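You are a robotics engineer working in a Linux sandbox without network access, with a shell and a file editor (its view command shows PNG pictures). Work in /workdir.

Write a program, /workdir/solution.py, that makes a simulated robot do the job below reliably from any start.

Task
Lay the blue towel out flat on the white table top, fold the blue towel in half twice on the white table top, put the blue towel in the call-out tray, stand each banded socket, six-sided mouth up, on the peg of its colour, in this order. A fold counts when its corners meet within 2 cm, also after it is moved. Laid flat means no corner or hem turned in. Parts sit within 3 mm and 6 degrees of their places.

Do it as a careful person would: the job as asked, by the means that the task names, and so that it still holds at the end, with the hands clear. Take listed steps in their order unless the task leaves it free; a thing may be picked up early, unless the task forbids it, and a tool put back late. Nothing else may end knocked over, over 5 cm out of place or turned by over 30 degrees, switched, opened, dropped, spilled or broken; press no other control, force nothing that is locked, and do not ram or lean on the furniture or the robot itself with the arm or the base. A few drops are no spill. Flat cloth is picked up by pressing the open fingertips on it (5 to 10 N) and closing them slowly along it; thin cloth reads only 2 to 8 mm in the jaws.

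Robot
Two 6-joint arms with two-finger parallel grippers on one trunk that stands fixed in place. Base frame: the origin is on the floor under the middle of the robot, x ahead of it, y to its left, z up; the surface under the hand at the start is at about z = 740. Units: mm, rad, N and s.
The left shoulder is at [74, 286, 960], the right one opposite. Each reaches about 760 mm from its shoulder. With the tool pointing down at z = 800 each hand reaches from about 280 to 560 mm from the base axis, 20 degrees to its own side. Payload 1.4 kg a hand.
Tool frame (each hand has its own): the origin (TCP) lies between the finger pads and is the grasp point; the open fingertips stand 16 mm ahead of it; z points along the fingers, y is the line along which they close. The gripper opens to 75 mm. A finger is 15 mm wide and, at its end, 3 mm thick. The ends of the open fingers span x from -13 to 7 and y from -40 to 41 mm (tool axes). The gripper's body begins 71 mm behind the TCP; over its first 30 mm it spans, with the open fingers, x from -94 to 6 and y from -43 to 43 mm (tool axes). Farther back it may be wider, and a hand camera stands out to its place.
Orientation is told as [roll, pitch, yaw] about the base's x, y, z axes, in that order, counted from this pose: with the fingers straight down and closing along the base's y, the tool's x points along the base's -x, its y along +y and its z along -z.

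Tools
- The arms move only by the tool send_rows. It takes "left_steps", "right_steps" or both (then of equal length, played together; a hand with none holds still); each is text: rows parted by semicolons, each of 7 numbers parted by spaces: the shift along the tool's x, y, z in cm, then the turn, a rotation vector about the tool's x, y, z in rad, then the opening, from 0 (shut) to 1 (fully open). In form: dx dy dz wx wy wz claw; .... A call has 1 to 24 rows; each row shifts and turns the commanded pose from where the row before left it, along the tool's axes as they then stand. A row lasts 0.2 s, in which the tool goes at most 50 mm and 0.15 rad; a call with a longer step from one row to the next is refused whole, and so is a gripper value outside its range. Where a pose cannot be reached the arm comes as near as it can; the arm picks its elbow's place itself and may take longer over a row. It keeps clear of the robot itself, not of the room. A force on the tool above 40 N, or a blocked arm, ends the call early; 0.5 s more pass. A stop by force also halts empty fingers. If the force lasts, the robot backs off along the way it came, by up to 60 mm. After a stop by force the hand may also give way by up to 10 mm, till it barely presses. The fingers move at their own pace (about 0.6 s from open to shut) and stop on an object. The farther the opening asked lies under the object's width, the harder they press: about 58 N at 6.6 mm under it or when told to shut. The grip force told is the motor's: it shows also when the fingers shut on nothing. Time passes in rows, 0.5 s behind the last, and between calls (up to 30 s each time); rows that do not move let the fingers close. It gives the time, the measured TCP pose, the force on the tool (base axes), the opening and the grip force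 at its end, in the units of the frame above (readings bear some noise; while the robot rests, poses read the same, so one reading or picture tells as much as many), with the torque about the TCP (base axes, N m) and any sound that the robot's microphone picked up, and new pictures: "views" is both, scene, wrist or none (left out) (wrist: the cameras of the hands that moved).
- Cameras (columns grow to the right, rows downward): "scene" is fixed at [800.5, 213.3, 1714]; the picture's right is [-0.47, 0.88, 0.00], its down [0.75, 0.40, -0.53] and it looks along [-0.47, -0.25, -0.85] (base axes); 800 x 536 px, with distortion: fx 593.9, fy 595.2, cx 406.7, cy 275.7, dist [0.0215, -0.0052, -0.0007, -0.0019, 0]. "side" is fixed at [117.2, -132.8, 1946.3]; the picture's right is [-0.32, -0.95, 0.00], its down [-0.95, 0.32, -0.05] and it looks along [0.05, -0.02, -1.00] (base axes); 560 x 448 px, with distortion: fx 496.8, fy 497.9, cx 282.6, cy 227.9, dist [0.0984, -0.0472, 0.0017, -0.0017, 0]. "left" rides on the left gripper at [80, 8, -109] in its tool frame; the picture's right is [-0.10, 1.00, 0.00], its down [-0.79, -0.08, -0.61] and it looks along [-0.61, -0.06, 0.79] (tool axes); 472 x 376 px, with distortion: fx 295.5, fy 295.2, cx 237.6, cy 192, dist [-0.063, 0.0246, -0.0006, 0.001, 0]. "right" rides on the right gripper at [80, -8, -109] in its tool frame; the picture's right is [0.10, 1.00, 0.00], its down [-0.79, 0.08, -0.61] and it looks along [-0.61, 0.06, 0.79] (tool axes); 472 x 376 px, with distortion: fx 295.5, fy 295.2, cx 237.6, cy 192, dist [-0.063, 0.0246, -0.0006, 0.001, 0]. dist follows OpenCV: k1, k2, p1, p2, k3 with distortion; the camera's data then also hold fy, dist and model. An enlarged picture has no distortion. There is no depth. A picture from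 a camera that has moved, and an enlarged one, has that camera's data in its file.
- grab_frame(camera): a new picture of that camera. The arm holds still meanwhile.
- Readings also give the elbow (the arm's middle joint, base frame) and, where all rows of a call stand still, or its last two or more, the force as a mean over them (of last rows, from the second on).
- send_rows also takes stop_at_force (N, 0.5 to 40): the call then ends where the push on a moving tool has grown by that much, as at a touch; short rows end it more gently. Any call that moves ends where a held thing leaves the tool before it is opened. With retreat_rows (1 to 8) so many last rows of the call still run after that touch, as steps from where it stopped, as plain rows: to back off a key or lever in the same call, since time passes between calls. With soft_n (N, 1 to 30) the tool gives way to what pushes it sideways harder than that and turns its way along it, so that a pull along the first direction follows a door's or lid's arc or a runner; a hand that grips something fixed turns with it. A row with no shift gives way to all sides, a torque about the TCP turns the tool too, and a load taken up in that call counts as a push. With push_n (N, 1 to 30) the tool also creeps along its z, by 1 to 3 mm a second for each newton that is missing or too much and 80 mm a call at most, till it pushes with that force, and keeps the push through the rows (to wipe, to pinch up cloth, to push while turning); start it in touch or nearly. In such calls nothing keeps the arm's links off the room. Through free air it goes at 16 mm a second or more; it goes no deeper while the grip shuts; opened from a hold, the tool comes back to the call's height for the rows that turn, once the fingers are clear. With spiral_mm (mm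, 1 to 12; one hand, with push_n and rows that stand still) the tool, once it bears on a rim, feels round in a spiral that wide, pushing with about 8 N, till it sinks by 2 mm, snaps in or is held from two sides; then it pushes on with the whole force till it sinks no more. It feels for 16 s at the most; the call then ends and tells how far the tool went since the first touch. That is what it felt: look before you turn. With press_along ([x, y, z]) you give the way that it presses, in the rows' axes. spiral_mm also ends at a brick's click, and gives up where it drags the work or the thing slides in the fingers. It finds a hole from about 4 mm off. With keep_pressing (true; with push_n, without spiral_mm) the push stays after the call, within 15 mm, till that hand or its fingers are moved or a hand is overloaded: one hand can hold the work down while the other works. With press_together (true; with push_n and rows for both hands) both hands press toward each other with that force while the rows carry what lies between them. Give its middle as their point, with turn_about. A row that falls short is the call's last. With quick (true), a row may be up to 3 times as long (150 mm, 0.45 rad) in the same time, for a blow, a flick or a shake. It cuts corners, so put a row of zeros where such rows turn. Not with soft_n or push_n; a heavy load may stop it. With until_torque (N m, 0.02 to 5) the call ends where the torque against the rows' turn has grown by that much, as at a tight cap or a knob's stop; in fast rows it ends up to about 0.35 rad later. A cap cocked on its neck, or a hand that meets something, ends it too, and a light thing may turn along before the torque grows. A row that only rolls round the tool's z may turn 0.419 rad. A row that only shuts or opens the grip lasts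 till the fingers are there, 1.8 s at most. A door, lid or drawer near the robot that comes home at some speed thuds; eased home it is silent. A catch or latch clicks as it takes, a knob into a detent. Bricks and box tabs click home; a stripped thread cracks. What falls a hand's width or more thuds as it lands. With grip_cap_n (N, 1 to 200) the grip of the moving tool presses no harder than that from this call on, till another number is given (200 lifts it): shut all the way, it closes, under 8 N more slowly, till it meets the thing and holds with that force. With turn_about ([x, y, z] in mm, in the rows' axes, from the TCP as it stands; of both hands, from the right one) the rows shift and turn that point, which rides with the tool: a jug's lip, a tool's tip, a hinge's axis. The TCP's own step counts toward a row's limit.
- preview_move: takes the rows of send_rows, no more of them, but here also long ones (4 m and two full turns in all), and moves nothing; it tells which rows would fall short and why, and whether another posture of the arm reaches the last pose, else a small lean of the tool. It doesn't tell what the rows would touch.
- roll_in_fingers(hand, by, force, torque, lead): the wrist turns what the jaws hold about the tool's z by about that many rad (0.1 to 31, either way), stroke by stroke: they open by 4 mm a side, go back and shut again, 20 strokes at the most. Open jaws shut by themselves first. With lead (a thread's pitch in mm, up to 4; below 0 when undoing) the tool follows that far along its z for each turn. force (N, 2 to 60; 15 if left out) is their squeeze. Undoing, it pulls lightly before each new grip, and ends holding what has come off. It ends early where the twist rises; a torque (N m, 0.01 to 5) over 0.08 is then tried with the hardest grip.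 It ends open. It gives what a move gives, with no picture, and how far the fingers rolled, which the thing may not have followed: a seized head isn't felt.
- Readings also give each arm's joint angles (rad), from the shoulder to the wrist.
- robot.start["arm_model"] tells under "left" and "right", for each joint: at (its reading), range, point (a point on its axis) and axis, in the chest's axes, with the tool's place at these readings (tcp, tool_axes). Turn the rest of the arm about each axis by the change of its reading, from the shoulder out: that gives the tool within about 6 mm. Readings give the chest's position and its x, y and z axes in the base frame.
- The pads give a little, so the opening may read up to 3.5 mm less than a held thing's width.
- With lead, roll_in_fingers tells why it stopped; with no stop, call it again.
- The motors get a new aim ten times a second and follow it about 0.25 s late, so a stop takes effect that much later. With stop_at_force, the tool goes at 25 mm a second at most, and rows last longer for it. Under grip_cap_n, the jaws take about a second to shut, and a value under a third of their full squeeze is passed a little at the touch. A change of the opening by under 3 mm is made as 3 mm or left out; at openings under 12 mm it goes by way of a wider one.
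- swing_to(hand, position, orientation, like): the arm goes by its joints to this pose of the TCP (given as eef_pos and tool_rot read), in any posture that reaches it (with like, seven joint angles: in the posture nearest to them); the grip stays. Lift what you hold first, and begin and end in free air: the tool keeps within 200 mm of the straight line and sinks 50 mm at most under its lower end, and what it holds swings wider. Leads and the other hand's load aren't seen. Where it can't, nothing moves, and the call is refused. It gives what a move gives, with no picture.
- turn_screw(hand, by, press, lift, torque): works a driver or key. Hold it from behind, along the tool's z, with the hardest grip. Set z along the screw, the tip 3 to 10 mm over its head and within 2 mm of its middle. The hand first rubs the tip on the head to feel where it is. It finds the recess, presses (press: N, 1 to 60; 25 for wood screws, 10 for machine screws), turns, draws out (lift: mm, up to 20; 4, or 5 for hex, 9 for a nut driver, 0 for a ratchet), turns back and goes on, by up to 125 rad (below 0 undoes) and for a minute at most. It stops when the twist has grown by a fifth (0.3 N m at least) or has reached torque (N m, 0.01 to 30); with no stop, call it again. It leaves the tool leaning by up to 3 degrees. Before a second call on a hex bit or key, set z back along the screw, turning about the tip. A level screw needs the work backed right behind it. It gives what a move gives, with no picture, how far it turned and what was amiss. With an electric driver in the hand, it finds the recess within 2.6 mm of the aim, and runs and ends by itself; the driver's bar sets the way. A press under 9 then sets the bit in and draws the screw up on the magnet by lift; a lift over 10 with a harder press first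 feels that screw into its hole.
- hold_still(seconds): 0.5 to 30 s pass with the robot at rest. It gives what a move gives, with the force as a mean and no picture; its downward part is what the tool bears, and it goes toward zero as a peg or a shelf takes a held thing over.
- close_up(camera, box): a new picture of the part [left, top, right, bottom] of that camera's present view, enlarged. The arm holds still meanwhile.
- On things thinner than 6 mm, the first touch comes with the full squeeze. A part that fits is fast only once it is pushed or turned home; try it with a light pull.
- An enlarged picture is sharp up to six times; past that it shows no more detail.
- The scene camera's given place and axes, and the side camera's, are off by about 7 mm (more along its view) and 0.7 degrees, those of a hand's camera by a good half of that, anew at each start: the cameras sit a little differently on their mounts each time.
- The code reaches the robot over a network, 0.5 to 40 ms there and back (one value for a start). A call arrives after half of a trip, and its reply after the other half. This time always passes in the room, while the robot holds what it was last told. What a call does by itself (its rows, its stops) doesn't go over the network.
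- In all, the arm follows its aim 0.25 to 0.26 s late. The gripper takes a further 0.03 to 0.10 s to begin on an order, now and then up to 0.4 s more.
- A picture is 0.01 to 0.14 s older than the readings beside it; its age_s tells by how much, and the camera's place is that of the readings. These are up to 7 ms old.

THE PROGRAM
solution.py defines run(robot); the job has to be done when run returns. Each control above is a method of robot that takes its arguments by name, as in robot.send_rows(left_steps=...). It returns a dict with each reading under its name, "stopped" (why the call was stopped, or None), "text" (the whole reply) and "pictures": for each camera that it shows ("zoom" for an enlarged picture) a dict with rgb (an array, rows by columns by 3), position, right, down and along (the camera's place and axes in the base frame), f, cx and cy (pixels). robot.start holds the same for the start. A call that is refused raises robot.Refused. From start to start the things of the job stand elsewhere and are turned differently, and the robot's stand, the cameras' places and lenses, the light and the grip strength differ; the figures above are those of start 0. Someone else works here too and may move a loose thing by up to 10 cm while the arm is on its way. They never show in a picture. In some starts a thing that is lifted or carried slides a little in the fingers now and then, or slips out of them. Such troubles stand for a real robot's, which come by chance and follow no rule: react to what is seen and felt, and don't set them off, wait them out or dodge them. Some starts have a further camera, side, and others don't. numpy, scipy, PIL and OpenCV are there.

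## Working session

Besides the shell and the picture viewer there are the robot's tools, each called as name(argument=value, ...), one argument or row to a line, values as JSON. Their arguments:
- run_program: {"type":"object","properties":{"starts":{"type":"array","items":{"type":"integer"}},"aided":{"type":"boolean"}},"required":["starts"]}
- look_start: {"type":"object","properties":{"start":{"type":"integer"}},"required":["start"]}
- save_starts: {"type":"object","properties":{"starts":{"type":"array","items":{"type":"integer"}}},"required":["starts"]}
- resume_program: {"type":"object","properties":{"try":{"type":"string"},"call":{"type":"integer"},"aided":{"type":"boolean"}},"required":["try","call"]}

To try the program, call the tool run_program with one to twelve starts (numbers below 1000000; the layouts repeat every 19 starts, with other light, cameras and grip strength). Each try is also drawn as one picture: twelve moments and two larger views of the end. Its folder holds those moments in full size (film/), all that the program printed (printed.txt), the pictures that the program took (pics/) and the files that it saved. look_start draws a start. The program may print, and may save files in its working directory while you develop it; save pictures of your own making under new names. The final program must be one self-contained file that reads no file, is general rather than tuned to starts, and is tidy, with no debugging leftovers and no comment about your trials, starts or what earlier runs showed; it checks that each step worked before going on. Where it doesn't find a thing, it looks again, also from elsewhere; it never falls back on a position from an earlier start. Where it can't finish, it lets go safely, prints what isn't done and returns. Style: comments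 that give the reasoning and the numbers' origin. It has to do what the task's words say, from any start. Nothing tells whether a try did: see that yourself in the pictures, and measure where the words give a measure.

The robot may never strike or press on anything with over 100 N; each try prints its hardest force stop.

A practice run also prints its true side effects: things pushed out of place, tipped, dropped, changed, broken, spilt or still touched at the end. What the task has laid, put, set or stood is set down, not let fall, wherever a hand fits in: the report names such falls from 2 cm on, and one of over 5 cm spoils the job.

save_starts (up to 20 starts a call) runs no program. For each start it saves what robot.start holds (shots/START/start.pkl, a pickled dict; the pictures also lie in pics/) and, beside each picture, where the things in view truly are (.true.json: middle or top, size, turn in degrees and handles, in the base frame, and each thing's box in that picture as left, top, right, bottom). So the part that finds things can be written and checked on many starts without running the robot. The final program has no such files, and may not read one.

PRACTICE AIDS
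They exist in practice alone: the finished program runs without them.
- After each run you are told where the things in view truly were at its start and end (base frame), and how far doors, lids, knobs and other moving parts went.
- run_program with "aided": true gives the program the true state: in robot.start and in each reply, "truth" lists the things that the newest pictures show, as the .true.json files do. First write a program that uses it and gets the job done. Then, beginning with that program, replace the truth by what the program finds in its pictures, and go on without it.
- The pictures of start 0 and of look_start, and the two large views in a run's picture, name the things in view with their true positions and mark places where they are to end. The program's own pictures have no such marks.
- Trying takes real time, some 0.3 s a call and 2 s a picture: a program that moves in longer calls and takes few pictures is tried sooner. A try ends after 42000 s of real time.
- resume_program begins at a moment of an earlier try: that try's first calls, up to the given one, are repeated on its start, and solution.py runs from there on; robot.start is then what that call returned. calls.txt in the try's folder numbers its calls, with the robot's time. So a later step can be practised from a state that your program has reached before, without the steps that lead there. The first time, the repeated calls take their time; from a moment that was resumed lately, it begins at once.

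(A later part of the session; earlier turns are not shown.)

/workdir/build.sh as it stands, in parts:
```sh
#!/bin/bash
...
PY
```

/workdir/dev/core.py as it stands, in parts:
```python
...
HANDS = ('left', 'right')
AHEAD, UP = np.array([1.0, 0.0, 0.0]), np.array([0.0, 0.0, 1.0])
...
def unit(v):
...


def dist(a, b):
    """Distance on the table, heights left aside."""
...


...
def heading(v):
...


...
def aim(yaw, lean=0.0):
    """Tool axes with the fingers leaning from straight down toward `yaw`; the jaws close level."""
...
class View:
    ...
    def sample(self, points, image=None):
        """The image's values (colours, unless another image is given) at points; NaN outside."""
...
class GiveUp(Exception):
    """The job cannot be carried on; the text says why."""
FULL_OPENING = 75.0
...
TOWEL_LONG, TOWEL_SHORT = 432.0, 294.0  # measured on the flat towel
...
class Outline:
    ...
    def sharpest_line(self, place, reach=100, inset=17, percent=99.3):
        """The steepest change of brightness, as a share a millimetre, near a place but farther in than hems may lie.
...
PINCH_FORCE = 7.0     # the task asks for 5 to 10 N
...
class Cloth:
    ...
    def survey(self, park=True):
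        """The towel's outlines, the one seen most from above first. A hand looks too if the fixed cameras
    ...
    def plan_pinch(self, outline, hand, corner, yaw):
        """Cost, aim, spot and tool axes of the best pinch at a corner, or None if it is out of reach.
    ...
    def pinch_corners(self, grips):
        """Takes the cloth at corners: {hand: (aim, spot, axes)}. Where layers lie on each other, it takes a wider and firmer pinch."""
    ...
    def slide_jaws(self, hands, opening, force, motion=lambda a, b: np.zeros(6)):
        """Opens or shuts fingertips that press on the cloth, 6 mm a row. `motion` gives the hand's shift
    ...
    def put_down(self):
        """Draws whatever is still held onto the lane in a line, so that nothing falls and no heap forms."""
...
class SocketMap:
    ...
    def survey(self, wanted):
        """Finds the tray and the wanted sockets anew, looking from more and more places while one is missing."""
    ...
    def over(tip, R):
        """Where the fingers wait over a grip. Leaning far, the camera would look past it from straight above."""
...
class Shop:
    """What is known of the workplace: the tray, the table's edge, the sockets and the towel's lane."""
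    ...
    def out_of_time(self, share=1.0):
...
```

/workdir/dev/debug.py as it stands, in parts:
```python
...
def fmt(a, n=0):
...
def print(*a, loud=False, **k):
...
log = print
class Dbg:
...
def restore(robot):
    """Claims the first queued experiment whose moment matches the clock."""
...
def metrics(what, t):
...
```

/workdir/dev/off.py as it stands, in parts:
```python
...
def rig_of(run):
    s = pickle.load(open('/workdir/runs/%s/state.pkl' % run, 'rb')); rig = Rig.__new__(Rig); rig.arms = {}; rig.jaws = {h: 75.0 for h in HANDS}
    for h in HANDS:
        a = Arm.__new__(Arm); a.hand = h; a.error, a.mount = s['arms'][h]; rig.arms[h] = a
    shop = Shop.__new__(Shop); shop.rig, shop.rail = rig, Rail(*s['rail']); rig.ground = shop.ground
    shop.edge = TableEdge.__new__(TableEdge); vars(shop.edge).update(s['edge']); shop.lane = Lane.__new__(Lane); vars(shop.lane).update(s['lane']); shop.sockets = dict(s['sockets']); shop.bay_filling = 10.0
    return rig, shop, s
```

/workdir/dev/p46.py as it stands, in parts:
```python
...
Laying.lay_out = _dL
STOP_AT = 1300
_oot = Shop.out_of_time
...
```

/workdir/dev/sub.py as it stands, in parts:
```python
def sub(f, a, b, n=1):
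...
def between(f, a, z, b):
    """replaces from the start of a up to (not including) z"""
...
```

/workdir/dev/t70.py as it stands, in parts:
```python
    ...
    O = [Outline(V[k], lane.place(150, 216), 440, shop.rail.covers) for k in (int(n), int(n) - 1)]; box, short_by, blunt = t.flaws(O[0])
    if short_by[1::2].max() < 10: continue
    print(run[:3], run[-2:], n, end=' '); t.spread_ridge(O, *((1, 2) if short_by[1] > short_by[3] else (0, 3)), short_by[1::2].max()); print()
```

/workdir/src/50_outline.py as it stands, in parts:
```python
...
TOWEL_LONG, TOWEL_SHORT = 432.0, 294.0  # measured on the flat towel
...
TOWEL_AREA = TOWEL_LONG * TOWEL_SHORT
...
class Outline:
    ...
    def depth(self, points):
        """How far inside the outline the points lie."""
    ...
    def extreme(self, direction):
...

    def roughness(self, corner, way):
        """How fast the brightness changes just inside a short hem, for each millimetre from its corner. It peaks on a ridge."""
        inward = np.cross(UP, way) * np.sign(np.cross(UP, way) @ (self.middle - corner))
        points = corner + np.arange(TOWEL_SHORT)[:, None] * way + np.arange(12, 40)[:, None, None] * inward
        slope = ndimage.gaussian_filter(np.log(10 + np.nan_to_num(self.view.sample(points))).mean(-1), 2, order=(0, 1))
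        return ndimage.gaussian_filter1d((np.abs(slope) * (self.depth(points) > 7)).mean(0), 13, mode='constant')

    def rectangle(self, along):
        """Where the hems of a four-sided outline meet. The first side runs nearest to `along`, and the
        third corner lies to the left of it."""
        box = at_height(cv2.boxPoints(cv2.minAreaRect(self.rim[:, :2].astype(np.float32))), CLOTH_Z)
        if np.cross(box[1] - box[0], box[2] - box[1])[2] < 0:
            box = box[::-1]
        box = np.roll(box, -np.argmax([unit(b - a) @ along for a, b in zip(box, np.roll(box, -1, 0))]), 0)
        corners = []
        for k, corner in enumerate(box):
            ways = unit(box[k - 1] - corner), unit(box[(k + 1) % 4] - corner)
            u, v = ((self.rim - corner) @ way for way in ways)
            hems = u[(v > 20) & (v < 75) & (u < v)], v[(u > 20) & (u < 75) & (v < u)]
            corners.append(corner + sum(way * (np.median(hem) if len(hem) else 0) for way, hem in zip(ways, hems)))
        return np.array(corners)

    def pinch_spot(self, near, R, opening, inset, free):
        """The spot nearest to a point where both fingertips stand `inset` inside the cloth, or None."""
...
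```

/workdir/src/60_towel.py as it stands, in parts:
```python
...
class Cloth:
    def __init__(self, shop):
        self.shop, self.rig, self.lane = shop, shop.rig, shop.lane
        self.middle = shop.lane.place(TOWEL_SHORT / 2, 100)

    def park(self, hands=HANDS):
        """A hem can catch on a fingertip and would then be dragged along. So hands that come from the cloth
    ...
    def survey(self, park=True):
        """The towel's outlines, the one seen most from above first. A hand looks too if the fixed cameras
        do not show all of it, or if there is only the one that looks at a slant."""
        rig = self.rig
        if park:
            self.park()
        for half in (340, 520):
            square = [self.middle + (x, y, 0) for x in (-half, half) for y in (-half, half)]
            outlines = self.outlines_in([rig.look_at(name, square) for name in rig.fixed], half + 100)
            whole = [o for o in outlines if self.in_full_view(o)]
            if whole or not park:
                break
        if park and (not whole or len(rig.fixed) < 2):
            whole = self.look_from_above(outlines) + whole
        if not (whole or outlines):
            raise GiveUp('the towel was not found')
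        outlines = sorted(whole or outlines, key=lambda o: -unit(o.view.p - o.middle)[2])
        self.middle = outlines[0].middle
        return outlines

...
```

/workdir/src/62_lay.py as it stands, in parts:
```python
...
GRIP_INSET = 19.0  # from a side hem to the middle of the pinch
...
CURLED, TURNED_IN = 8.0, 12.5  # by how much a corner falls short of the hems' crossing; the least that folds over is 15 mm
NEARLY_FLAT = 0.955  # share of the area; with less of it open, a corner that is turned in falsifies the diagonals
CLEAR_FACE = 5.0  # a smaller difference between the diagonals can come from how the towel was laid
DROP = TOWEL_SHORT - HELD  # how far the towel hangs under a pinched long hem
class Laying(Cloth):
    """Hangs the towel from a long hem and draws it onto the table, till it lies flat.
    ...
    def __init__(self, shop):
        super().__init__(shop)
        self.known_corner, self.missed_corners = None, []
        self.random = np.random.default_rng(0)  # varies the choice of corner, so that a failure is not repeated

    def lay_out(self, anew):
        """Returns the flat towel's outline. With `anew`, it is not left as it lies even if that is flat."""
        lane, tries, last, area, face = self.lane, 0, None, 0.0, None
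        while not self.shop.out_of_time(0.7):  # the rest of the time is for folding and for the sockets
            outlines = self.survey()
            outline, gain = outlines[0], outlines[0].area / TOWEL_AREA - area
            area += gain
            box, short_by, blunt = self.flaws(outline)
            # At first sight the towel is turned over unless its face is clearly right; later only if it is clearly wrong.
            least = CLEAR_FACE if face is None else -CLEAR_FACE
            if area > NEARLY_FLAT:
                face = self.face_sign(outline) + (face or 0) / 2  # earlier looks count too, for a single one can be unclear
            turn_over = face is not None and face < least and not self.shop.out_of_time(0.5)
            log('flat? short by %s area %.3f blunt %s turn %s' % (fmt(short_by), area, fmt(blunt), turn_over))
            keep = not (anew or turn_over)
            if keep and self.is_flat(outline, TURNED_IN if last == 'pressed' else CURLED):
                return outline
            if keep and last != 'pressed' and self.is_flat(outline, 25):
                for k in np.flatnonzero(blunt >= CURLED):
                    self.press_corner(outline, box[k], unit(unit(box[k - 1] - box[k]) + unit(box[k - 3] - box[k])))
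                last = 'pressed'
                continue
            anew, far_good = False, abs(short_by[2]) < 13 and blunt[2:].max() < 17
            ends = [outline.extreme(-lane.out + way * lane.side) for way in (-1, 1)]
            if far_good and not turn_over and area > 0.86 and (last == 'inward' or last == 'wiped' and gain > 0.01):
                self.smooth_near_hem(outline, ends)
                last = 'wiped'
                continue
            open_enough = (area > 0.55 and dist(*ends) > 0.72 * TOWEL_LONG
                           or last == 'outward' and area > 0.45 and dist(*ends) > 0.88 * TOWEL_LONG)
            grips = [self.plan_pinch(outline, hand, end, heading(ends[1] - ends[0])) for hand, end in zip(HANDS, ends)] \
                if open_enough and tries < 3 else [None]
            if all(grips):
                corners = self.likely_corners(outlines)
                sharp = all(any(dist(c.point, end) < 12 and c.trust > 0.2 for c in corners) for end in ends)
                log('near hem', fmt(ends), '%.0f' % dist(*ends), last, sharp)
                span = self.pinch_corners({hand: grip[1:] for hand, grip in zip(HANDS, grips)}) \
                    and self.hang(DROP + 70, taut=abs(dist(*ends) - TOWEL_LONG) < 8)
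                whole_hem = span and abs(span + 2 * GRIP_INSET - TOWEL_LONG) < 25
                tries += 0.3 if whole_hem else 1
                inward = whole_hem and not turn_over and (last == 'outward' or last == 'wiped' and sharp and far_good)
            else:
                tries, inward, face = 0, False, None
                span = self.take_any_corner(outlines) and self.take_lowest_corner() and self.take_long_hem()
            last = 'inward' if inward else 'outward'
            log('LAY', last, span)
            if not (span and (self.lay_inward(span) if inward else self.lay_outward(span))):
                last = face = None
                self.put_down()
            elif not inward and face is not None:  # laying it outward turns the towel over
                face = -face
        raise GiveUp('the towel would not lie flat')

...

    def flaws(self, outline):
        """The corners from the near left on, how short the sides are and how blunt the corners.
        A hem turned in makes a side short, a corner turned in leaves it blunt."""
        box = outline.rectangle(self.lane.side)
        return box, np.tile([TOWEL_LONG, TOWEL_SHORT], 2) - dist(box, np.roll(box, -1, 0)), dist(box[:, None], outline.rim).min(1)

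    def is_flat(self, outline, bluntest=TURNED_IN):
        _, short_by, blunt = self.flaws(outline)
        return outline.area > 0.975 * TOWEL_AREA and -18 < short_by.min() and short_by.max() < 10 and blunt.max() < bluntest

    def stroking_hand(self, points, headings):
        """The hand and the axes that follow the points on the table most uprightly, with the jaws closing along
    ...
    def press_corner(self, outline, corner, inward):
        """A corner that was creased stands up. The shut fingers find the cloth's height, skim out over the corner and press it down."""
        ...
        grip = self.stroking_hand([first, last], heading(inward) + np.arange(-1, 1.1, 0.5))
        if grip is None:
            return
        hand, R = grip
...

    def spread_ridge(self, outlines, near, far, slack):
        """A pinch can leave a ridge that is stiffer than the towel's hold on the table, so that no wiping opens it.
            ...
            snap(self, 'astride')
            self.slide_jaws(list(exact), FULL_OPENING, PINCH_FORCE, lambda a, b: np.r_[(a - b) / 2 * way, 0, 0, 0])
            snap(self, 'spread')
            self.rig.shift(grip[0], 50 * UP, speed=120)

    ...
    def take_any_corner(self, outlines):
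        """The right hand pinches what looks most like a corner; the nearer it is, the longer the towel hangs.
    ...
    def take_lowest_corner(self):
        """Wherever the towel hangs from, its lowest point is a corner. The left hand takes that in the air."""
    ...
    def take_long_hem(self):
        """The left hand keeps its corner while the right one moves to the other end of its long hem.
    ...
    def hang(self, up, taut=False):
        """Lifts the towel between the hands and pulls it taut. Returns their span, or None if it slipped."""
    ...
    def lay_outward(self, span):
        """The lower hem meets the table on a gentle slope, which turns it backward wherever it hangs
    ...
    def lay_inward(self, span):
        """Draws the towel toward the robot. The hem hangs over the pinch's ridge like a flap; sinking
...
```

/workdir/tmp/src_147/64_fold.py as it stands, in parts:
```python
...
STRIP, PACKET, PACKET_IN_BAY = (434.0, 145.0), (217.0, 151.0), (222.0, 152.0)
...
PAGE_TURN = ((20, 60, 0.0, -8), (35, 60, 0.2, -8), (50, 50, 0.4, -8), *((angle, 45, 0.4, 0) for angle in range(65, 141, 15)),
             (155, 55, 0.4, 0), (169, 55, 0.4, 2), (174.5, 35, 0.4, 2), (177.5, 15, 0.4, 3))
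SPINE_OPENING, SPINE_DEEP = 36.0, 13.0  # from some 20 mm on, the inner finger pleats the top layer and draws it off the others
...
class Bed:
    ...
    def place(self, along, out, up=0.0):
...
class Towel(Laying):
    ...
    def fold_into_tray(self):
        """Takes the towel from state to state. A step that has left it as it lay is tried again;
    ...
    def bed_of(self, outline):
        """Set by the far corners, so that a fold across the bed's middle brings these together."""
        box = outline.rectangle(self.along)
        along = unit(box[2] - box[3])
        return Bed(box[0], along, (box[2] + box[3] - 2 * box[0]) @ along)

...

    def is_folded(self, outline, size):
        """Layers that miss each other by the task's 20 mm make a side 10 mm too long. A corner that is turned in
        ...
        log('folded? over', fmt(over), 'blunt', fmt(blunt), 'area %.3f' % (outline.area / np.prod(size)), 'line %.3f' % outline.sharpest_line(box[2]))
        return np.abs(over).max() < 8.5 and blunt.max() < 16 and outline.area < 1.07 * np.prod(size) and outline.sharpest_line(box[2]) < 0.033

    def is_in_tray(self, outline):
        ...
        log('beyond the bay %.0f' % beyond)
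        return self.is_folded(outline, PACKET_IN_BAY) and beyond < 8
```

View /workdir/tmp/a.png

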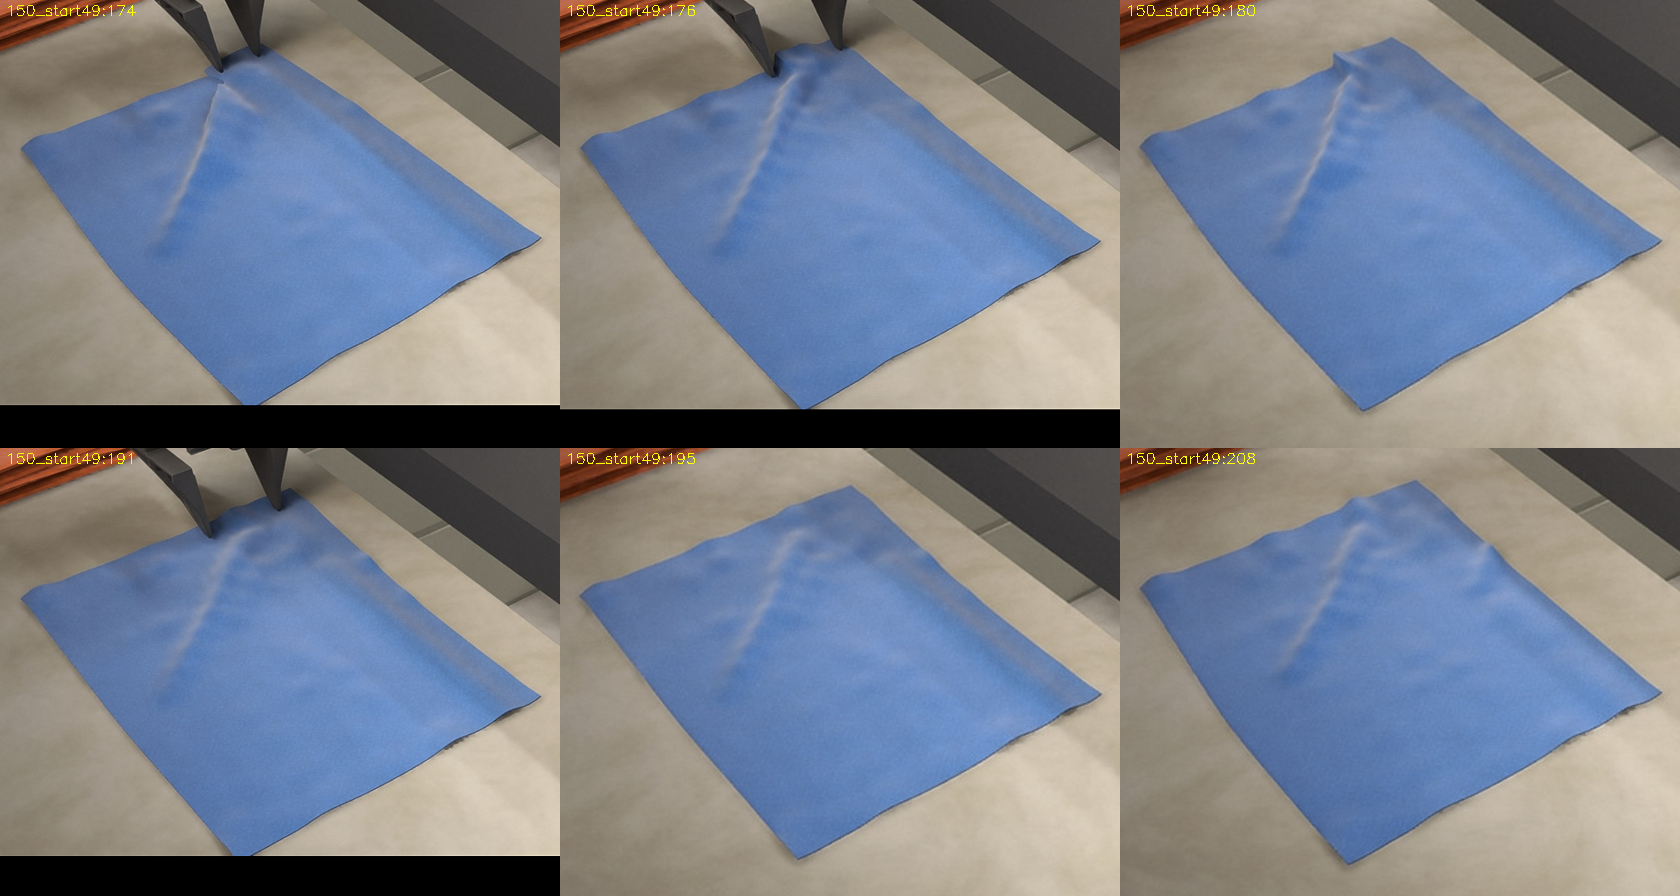

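```bash
cd /workdir/dev; python3 - <<'EOF'
from sub import *
between('62_lay.py', 'NEARLY_FLAT = ', 'DROP = ', '''SLACK = np.array([13.0, 10.0, 13.0, 10.0])  # by how much the flat towel's sides may be short; a hem that is turned in takes 15 mm or more
''')
between('62_lay.py', '    def lay_out(self, anew):', '    def flaws(', '''    def lay_out(self, anew):
        """Returns the flat towel's outline. With `anew`, it is not left as it lies even if that is flat."""
        lane, tries, last, patience, slack = self.lane, 0, None, 3, np.inf
        while not self.shop.out_of_time(0.7):  # the rest of the time is for folding and for the sockets
            outlines = self.survey()
            outline, area = outlines[0], outlines[0].area / TOWEL_AREA
            box, short_by, blunt = self.flaws(outline)
            keep, anew = not anew and self.right_side_up(outline), False
            log('flat? short by %s area %.3f blunt %s turn %s' % (fmt(short_by), area, fmt(blunt), not keep))
            if keep and self.is_flat(outline, TURNED_IN if last == 'pressed' else CURLED):
                return outline
            if keep and last != 'pressed' and self.is_flat(outline, 25):
                for k in np.flatnonzero(blunt >= CURLED):
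                    self.press_corner(outline, box[k], unit(unit(box[k - 1] - box[k]) + unit(box[k - 3] - box[k])))
                last = 'pressed'
                continue
            patience, slack = patience - (short_by.sum() > slack - 4), short_by.sum()
            if patience > 0 and area > 0.86 and (short_by >= SLACK).any() and short_by.max() < 58 and blunt.max() < 25:
                self.spread_ridge(outlines, (short_by - SLACK).argmax(), short_by.max())
                continue
            self.turns += area > 0.86
            ends = [outline.extreme(-lane.out + way * lane.side) for way in (-1, 1)]
            open_enough = (area > 0.55 and dist(*ends) > 0.72 * TOWEL_LONG
                           or last == 'outward' and area > 0.45 and dist(*ends) > 0.88 * TOWEL_LONG)
            grips = [self.plan_pinch(outline, hand, end, heading(ends[1] - ends[0])) for hand, end in zip(HANDS, ends)] \\
                if open_enough and tries < 3 else [None]
            if all(grips):
                log('near hem', fmt(ends), '%.0f' % dist(*ends), last)
                span = self.pinch_corners({hand: grip[1:] for hand, grip in zip(HANDS, grips)}) \\
                    and self.hang(DROP + 70, taut=abs(dist(*ends) - TOWEL_LONG) < 8)
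                whole_hem = span and abs(span + 2 * GRIP_INSET - TOWEL_LONG) < 25
                tries += 0.3 if whole_hem else 1
                inward = whole_hem and last == 'outward'
            else:
                tries, inward = 0, False
                span = self.take_any_corner(outlines) and self.take_lowest_corner() and self.take_long_hem()
            last, patience, slack = 'inward' if inward else 'outward', 3, np.inf
            log('LAY', last, span)
            if not (span and (self.lay_inward(span) if inward else self.lay_outward(span))):
                last = None
                self.put_down()
        raise GiveUp('the towel would not lie flat')

    def right_side_up(self, outline):
        """Whether the near left corner, which ends on top of the packet, can be trusted not to curl.

        The towel's weave makes one diagonal 5 to 25 mm shorter, and that one's corners curl once they have been creased.
        Laying the towel anew turns it over, but also creases it. So the demand sinks with each turn.
        """
        box, _, blunt = self.flaws(outline)
        own, other = (np.ptp(outline.rim @ unit(box[k + 2] - box[k])) for k in (0, 1))
        log('diagonals %.1f' % (own - other))
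        return own - other > 5 or own - other > -8 - 6 * self.turns and blunt[0] < 3.5 + self.turns / 2 or self.shop.out_of_time(0.55)

''')
sub('62_lay.py', 'self.known_corner, self.missed_corners = None, []\n        self.random', 'self.known_corner, self.missed_corners, self.turns = None, [], 0\n        self.random')
sub('62_lay.py', 'short_by.max() < 10 and blunt.max() < bluntest', '(short_by < SLACK).all() and blunt.max() < bluntest')
between('62_lay.py', '    def spread_ridge(', "        if grip is None:\n            return self.draw_out", '''    def spread_ridge(self, outlines, side, slack):
        """A pinch can leave a ridge that is stiffer than the towel's hold on the table, so that no wiping opens it.
        The fingertips stand astride it at the side that it shortens, and part; the one on the larger piece stays at rest."""
        outline, opening = outlines[0], np.clip(FULL_OPENING - slack - 8, 44, 55)
        hems = [other.rectangle(self.lane.side)[[side, side - 3]] for other in outlines]
        shares = np.linspace(0, 1, 300)
        share = shares[sum(other.roughness(a + shares[:, None] * (b - a)) for other, (a, b) in zip(outlines, hems)).argmax()]
        a, b = hems[0]
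        way = unit(b - a) * np.sign(share - 0.5)
        spot = outline.pinch_spot(a + share * (b - a), aim(heading(way) + np.pi / 2), opening, 4, lambda points: np.ones(len(points), bool))
        grip = None if spot is None else self.stroking_hand([spot, spot + 0.7 * (FULL_OPENING - opening) * way], [heading(way)])
        log('SPREAD', side, '%.0f at %.2f' % (slack, share), fmt(spot), grip and grip[0])
''')
sub('62_lay.py', '''            self.slide_jaws(list(exact), FULL_OPENING, PINCH_FORCE, lambda a, b: np.r_[(a - b) / 2 * way, 0, 0, 0])
''', '''            # Half of the jaws' stroke would keep that finger at rest, but the soft arm falls short of what it is told.
            self.slide_jaws(list(exact), FULL_OPENING, PINCH_FORCE, lambda before, after: np.r_[0.7 * (after - before) * way, 0, 0, 0])
''')
between('50_outline.py', '    def roughness(', '    def rectangle(', '''    def roughness(self, hem):
        """How fast the brightness changes along a row of points, about 1 mm apart, just to the left of them. It peaks on a ridge."""
        points = hem + np.arange(12, 40)[:, None, None] * np.cross(UP, unit(hem[-1] - hem[0]))
        slope = ndimage.gaussian_filter(np.log(10 + np.nan_to_num(self.view.sample(points))).mean(-1), 2, order=(0, 1))
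        return ndimage.gaussian_filter1d((np.abs(slope) * (self.depth(points) > 7)).mean(0), 13, mode='constant')

''')
sub('64_fold.py', '(169, 55, 0.4, 2), (174.5, 35, 0.4, 2), (177.5, 15, 0.4, 3))', '(169, 55, 0.4, -1), (174.5, 35, 0.4, -2), (177.5, 15, 0.4, -2))')
EOF
grep -n "folded?\|beyond\|RES\|STEP" ../runs/147_start47/log.txt ../runs/147_start40/log.txt ../runs/147_start{38,44,48}/log.txt ../runs/131_start{57,60,66,71,72,81}/log.txt | grep -v "STEP\|RES" | cut -c9-; ls ../runs/147_start47/m*.jpg | tail -12
```

```text
147_start47/log.txt:438:folded? over [-2,1,0,3] blunt [1,1,4,1] area 1.016 line 0.007
147_start47/log.txt:470:folded? over [4,-3,3,-1] blunt [5,1,6,1] area 1.022 line 0.006
147_start47/log.txt:501:beyond the bay -10
147_start47/log.txt:502:folded? over [-4,4,-12,-9] blunt [1,2,11,29] area 0.952 line 0.008
147_start47/log.txt:503:folded? over [1,5,-7,-8] blunt [1,2,11,29] area 0.981 line 0.008
147_start40/log.txt:340:folded? over [-1,4,0,2] blunt [2,5,3,1] area 1.018 line 0.011
147_start40/log.txt:371:folded? over [8,-1,9,-2] blunt [4,7,2,3] area 1.036 line 0.010
147_start40/log.txt:372:folded? over [-218,5,-218,4] blunt [4,7,2,3] area 0.528 line 0.010
147_start38/log.txt:411:folded? over [-3,1,2,0] blunt [2,2,4,6] area 1.019 line 0.012
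147_start38/log.txt:437:folded? over [-1,-2,0,-2] blunt [6,4,2,3] area 0.996 line 0.011
147_start38/log.txt:464:beyond the bay -15
147_start38/log.txt:465:folded? over [0,2,2,-1] blunt [5,4,3,3] area 1.015 line 0.012
147_start44/log.txt:527:folded? over [0,-1,0,2] blunt [1,0,2,6] area 1.008 line 0.009
147_start44/log.txt:553:folded? over [-2,-3,2,-3] blunt [5,3,9,6] area 0.986 line 0.010
147_start44/log.txt:580:beyond the bay 0
147_start44/log.txt:581:folded? over [2,0,1,-1] blunt [3,3,8,8] area 1.007 line 0.009
147_start48/log.txt:414:folded? over [0,3,4,3] blunt [5,2,5,4] area 1.035 line 0.013
147_start48/log.txt:440:folded? over [-1,-1,-3,-2] blunt [5,3,2,4] area 0.991 line 0.013
147_start48/log.txt:467:beyond the bay -1
147_start48/log.txt:468:folded? over [0,0,1,2] blunt [5,8,3,2] area 1.015 line 0.013
131_start57/log.txt:300:folded? over [-1,-1,3,0] blunt [2,3,2,4] area 1.014 line 0.008
131_start57/log.txt:325:folded? over [-1,10,1,-2] blunt [6,12,2,3] area 1.030 line 0.007
131_start57/log.txt:326:folded? over [-218,16,-216,4] blunt [6,12,2,3] area 0.537 line 0.007
131_start60/log.txt:208:folded? over [0,-1,3,0] blunt [2,1,5,5] area 1.001 line 0.011
131_start60/log.txt:233:folded? over [-1,0,0,-2] blunt [4,2,6,3] area 0.998 line 0.013
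131_start60/log.txt:259:beyond the bay -15
131_start60/log.txt:260:folded? over [0,4,2,1] blunt [5,2,5,3] area 1.028 line 0.011
131_start66/log.txt:472:folded? over [-3,3,1,1] blunt [1,4,6,4] area 1.022 line 0.009
131_start66/log.txt:497:folded? over [1,-2,2,-1] blunt [5,2,3,6] area 1.003 line 0.009
131_start66/log.txt:523:beyond the bay -16
131_start66/log.txt:524:folded? over [-2,-1,0,-2] blunt [1,3,3,6] area 0.993 line 0.008
131_start71/log.txt:262:folded? over [2,1,1,1] blunt [1,1,2,4] area 1.022 line 0.008
131_start71/log.txt:287:folded? over [-2,-1,1,0] blunt [4,2,5,6] area 1.004 line 0.007
131_start71/log.txt:315:beyond the bay 2
131_start71/log.txt:316:folded? over [-1,0,0,0] blunt [4,3,3,4] area 1.008 line 0.008
131_start72/log.txt:256:folded? over [2,2,4,2] blunt [2,2,3,5] area 1.037 line 0.008
131_start72/log.txt:281:folded? over [0,2,2,0] blunt [4,3,5,2] area 1.021 line 0.008
131_start72/log.txt:307:beyond the bay -1
131_start72/log.txt:308:folded? over [1,4,3,1] blunt [5,4,6,3] area 1.035 line 0.007
131_start81/log.txt:442:folded? over [-5,3,0,3] blunt [5,1,7,5] area 1.015 line 0.008
131_start81/log.txt:467:folded? over [-2,5,-3,-1] blunt [3,6,9,2] area 1.006 line 0.008
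131_start81/log.txt:493:beyond the bay -4
131_start81/log.txt:494:folded? over [-2,7,-2,1] blunt [4,6,7,2] area 1.024 line 0.007
../runs/147_start47/m0500.jpg
../runs/147_start47/m0503.jpg
../runs/147_start47/m0506.jpg
../runs/147_start47/m0534.jpg
../runs/147_start47/m0538.jpg
../runs/147_start47/m0564.jpg
../runs/147_start47/m0567.jpg
../runs/147_start47/m0576.jpg
../runs/147_start47/m0579.jpg
../runs/147_start47/m0684.jpg
../runs/147_start47/m0687.jpg
../runs/147_start47/m0690.jpg
```

```bash
cd /workdir/dev; python3 - <<'EOF'
from sub import *
between('64_fold.py', '    def is_folded(', '        box = outline.rectangle(self.along)\n        over', '''    def is_folded(self, outline, size, behind_rim=False):
        """Layers that miss each other by the task's 20 mm make a side 10 mm too long. A corner that is turned in
        leaves the outline blunt, or shows as a line on the layers under it.

        A mosaic's scale is unsure by 2 %, and its pictures are taken from so low that the tray's rim can hide a part.
        """
''')
sub('64_fold.py', '''        return np.abs(over).max() < 8.5 and blunt.max() < 16 and outline.area < 1.07 * np.prod(size) and outline.sharpest_line(box[2]) < 0.033
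''', '''        most = 12.0 if self.by_mosaic else 8.5
        whole = behind_rim and self.by_mosaic or over.min() > -most and blunt.max() < 16
        return whole and over.max() < most and outline.area < 1.07 * np.prod(size) and outline.sharpest_line(box[2]) < 0.033
''')
sub('64_fold.py', 'self.is_folded(outline, PACKET_IN_BAY)', 'self.is_folded(outline, PACKET_IN_BAY, behind_rim=True)')
sub('60_towel.py', '''        self.middle = shop.lane.place(TOWEL_SHORT / 2, 100)
''', '''        self.middle = shop.lane.place(TOWEL_SHORT / 2, 100)
        self.by_mosaic = len(shop.rig.fixed) < 2
''')
sub('60_towel.py', 'if park and (not whole or len(rig.fixed) < 2):', 'if park and (not whole or self.by_mosaic):')
EOF
cat > p53.py <<'EOF'
@guarded
def run(robot):
    rig, shop, q = restore(robot); t = Towel(shop); t.middle = t.lane.place(150, 216); t.turns = 1
    Shop.out_of_time = lambda self, share=1.0: share > 0.6 and self.rig.reply['clock'] > 420
    _L = Laying.lay_out
    def _dL(self, anew):
        o = _L(self, anew); metrics('flat', self); return o
    Laying.lay_out = _dL
    print('towel begins at', Dbg.n, 't', 'lane', fmt(shop.lane.origin), fmt(shop.lane.out, 2))
    t.fold_into_tray()
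EOF
cd ..; ./build.sh dev/p53.py; cd dev; sed -i 's/t.spread_ridge(O, \*((1, 2) if short_by\[1\] > short_by\[3\] else (0, 3)), short_by\[1::2\].max())/t.spread_ridge(O, (short_by - SLACK).argmax(), short_by.max())/; s/if short_by\[1::2\].max() < 10: continue/pass/' t70.py; python3 t70.py | cut -c1-70 | head -14; python3 q.py 147_start49 164 "n=3"
```

```text
Traceback (most recent call last):
  File "/workdir/dev/t70.py", line 10, in <module>
    V, (rig, shop, s) = cache[run]; t = Towel(shop); lane = t.lane
                                        ~~~~~^^^^^^
  File "/workdir/dev/core.py", line 1896, in __init__
    super().__init__(shop)
    ~~~~~~~~~~~~~~~~^^^^^^
  File "/workdir/dev/core.py", line 1424, in __init__
    super().__init__(shop)
    ~~~~~~~~~~~~~~~~^^^^^^
  File "/workdir/dev/core.py", line 1155, in __init__
    self.by_mosaic = len(shop.rig.fixed) < 2
                         ^^^^^^^^^^^^^^
AttributeError: 'Rig' object has no attribute 'fixed'
```

resume_program(
  try="147_start49",
  call=164,
  aided=true,
)

```text
start 49: the program ran to its end; ended at 536 s after 105 calls; force stops 0; side effects: none; picture: runs/151_start49/film.png
truly, at the start (base frame, mm): blue towel middle [380.0, 81.0, 762.0], its own corners [[442.0, 212.0, 750.0], [391.0, 98.0, 741.0], [326.0, -54.0, 742.0], [319.0, 144.0, 741.0]], 26% lying open; white table top top [500.0, -170.0, 740.0], turned 90.0 degrees; call-out tray top [479.0, 380.0, 744.0], turned -90.0 degrees; red banded socket middle [186.0, 226.0, 755.0], turned 98.0 degrees; blue banded socket middle [188.0, 301.0, 755.0], turned -37.0 degrees; green banded socket middle [267.0, 415.0, 755.0], turned -116.0 degrees; yellow banded socket middle [253.0, 507.0, 755.0], turned -16.0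 degrees; purple banded socket middle [233.0, 207.0, 755.0], turned -58.0 degrees; orange banded socket middle [184.0, 567.0, 755.0], turned -99.0 degrees; white banded socket middle [208.0, 497.0, 755.0], turned -42.0 degrees; black banded socket middle [271.0, 333.0, 755.0], turned -57.0 degrees; pink banded socket middle [261.0, 458.0, 755.0], turned -102.0 degrees; call-out tray middle [445.0, 380.0, 754.0], turned -90.0 degrees; guide plate middle [276.0, 725.0, 748.0], turned -90.0 degrees
truly, at the end (base frame, mm): blue towel middle [471.0, 359.0, 748.0], its own corners [[531.0, 243.0, 746.0], [535.0, 256.0, 750.0], [525.0, 252.0, 745.0], [532.0, 258.0, 745.0]], 27% lying open; white table top top [500.0, -170.0, 740.0], turned 90.0 degrees; call-out tray top [479.0, 380.0, 744.0], turned -90.0 degrees; red banded socket middle [186.0, 226.0, 755.0], turned 98.0 degrees; blue banded socket middle [188.0, 301.0, 755.0], turned -37.0 degrees; green banded socket middle [267.0, 415.0, 755.0], turned -116.0 degrees; yellow banded socket middle [253.0, 507.0, 755.0], turned -16.0 degrees; purple banded socket middle [233.0, 207.0, 755.0], turned -58.0 degrees; orange banded socket middle [184.0, 567.0, 755.0], turned -99.0 degrees; white banded socket middle [208.0, 497.0, 755.0], turned -42.0 degrees; black banded socket middle [271.0, 333.0, 755.0], turned -57.0 degrees; pink banded socket middle [261.0, 458.0, 755.0], turned -102.0 degrees
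EXP {'run': '147_start49', 'call': 164, 'n': 3}
```

```bash
cd /workdir/dev; sed -i "s/rig = Rig.__new__(Rig); rig.arms = {}; rig.jaws/rig = Rig.__new__(Rig); rig.fixed = s['fixed']; rig.arms = {}; rig.jaws/" off.py; grep "^flat\|^SPREAD\|^diag\|folded" ../runs/151_start49/log.txt; python3 s5.py 151; python3 s6.py 151; python3 t70.py | cut -c1-70 | head -14; cat ../src/10_geometry.py | head -57
```

```text
diagonals -10.8
flat? short by [-1,28,-1,2] area 0.958 blunt [0,4,5,1] turn False
SPREAD 1 28 at 0.22 [269,-423,742] right
diagonals -13.5
flat? short by [-4,17,-2,3] area 0.976 blunt [1,6,5,2] turn False
SPREAD 1 17 at 0.20 [271,-418,742] right
diagonals -9.5
flat? short by [-2,4,0,4] area 0.991 blunt [0,5,3,1] turn False
folded? over [2,0,3,3] blunt [2,0,8,2] area 1.028 line 0.009
folded? over [-2,-1,-1,-1] blunt [3,4,3,6] area 0.995 line 0.010
folded? over [4,1,4,-1] blunt [4,7,3,7] area 1.023 line 0.009
151_start49 B z[1 0 0 2] [-2,4,0,4] [0,5,3,1] | S1 6,10 S2 17(FL-NL dz4) S3 15(FL-FR dz1)
B  151/49 zNL 1 diag -12 | S1 FL-NL  -5,  1 FR-NR  -7,  7 | S2 NL-NR  -7, 12 FL-FR  15, -0 | S3 12 15
131 57 188 SPREAD 3 21 at 0.76 [285,-143,742] right lean 0.00 
131 57 684 SPREAD 1 29 at 0.93 [492,-514,742] right lean 0.00 
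131 83 343 SPREAD 1 34 at 0.07 [155,-567,742] right lean 0.00 
131 83 445 SPREAD 3 32 at 0.84 [215,-171,742] None lean 0.00 DRAW OUT 
131 83 666 SPREAD 3 37 at 0.88 [231,-171,742] None lean 0.00 DRAW OUT 
147 38 361 SPREAD 1 13 at 0.09 [243,-554,742] right lean 0.00 
147 41 226 SPREAD 0 12 at 0.52 [191,-385,742] right lean 0.30 
147 41 455 SPREAD 1 23 at 0.29 [222,-602,742] right lean 0.00 
147 41 505 SPREAD 1 22 at 0.28 [216,-595,742] right lean 0.00 
147 41 542 SPREAD 1 34 at 0.23 [207,-594,742] right lean 0.00 
147 43 268 SPREAD 1 43 at 0.12 [185,-650,742] right lean 0.00 
147 43 320 SPREAD 0 10 at 0.86 [210,-607,742] right lean 0.00 
147 49 166 SPREAD 1 27 at 0.24 [297,-409,742] right lean 0.00 
147 49 618 SPREAD 1 31 at 0.24 [302,-393,742] right lean 0.00 
from contextlib import suppress
from itertools import product

import cv2
import numpy as np
from scipy import ndimage
from scipy.optimize import least_squares
from scipy.spatial.transform import Rotation

HANDS = ('left', 'right')
AHEAD, UP = np.array([1.0, 0.0, 0.0]), np.array([0.0, 0.0, 1.0])
TABLE_Z = 740.0  # given in the task


# ----------------------------------------------------------------------------------------------
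# Geometry and the arms' kinematics
# ----------------------------------------------------------------------------------------------

def rot(v):
    """Rotation matrix of a rotation vector."""
    return cv2.Rodrigues(np.asarray(v, float))[0]


def rotvec(R):
    return Rotation.from_matrix(R).as_rotvec()


def unit(v):
    v = np.asarray(v, float)
    return v / max(np.linalg.norm(v), 1e-9)


def dist(a, b):
    """Distance on the table, heights left aside."""
    return np.hypot(*np.moveaxis(np.asarray(a, float)[..., :2] - np.asarray(b, float)[..., :2], -1, 0))


def at_height(p, z):
    p = np.asarray(p, float)
    return np.concatenate([p[..., :2], np.broadcast_to(np.asarray(z, float)[..., None], p.shape[:-1] + (1,))], -1)


def heading(v):
    return np.arctan2(v[1], v[0])


def toward(angle):
    return np.array([np.cos(angle), np.sin(angle), 0.0])


def wrap(angle):
    return (angle + np.pi) % (2 * np.pi) - np.pi


FINGERS_DOWN = np.diag([-1.0, 1.0, -1.0])
```

```bash
cd /workdir; cp -r src tmp/src_152; sed -i 's/STOP_AT = 1300/STOP_AT = 1250/' dev/p46.py; ./build.sh dev/p46.py; cd dev; python3 smoke.py
```

```text
undefined ['a', 'b', 'k', 'way', 'x', 'xs', 'y', 'ys', 'z', 'zs']
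attrs []
reached first call
```

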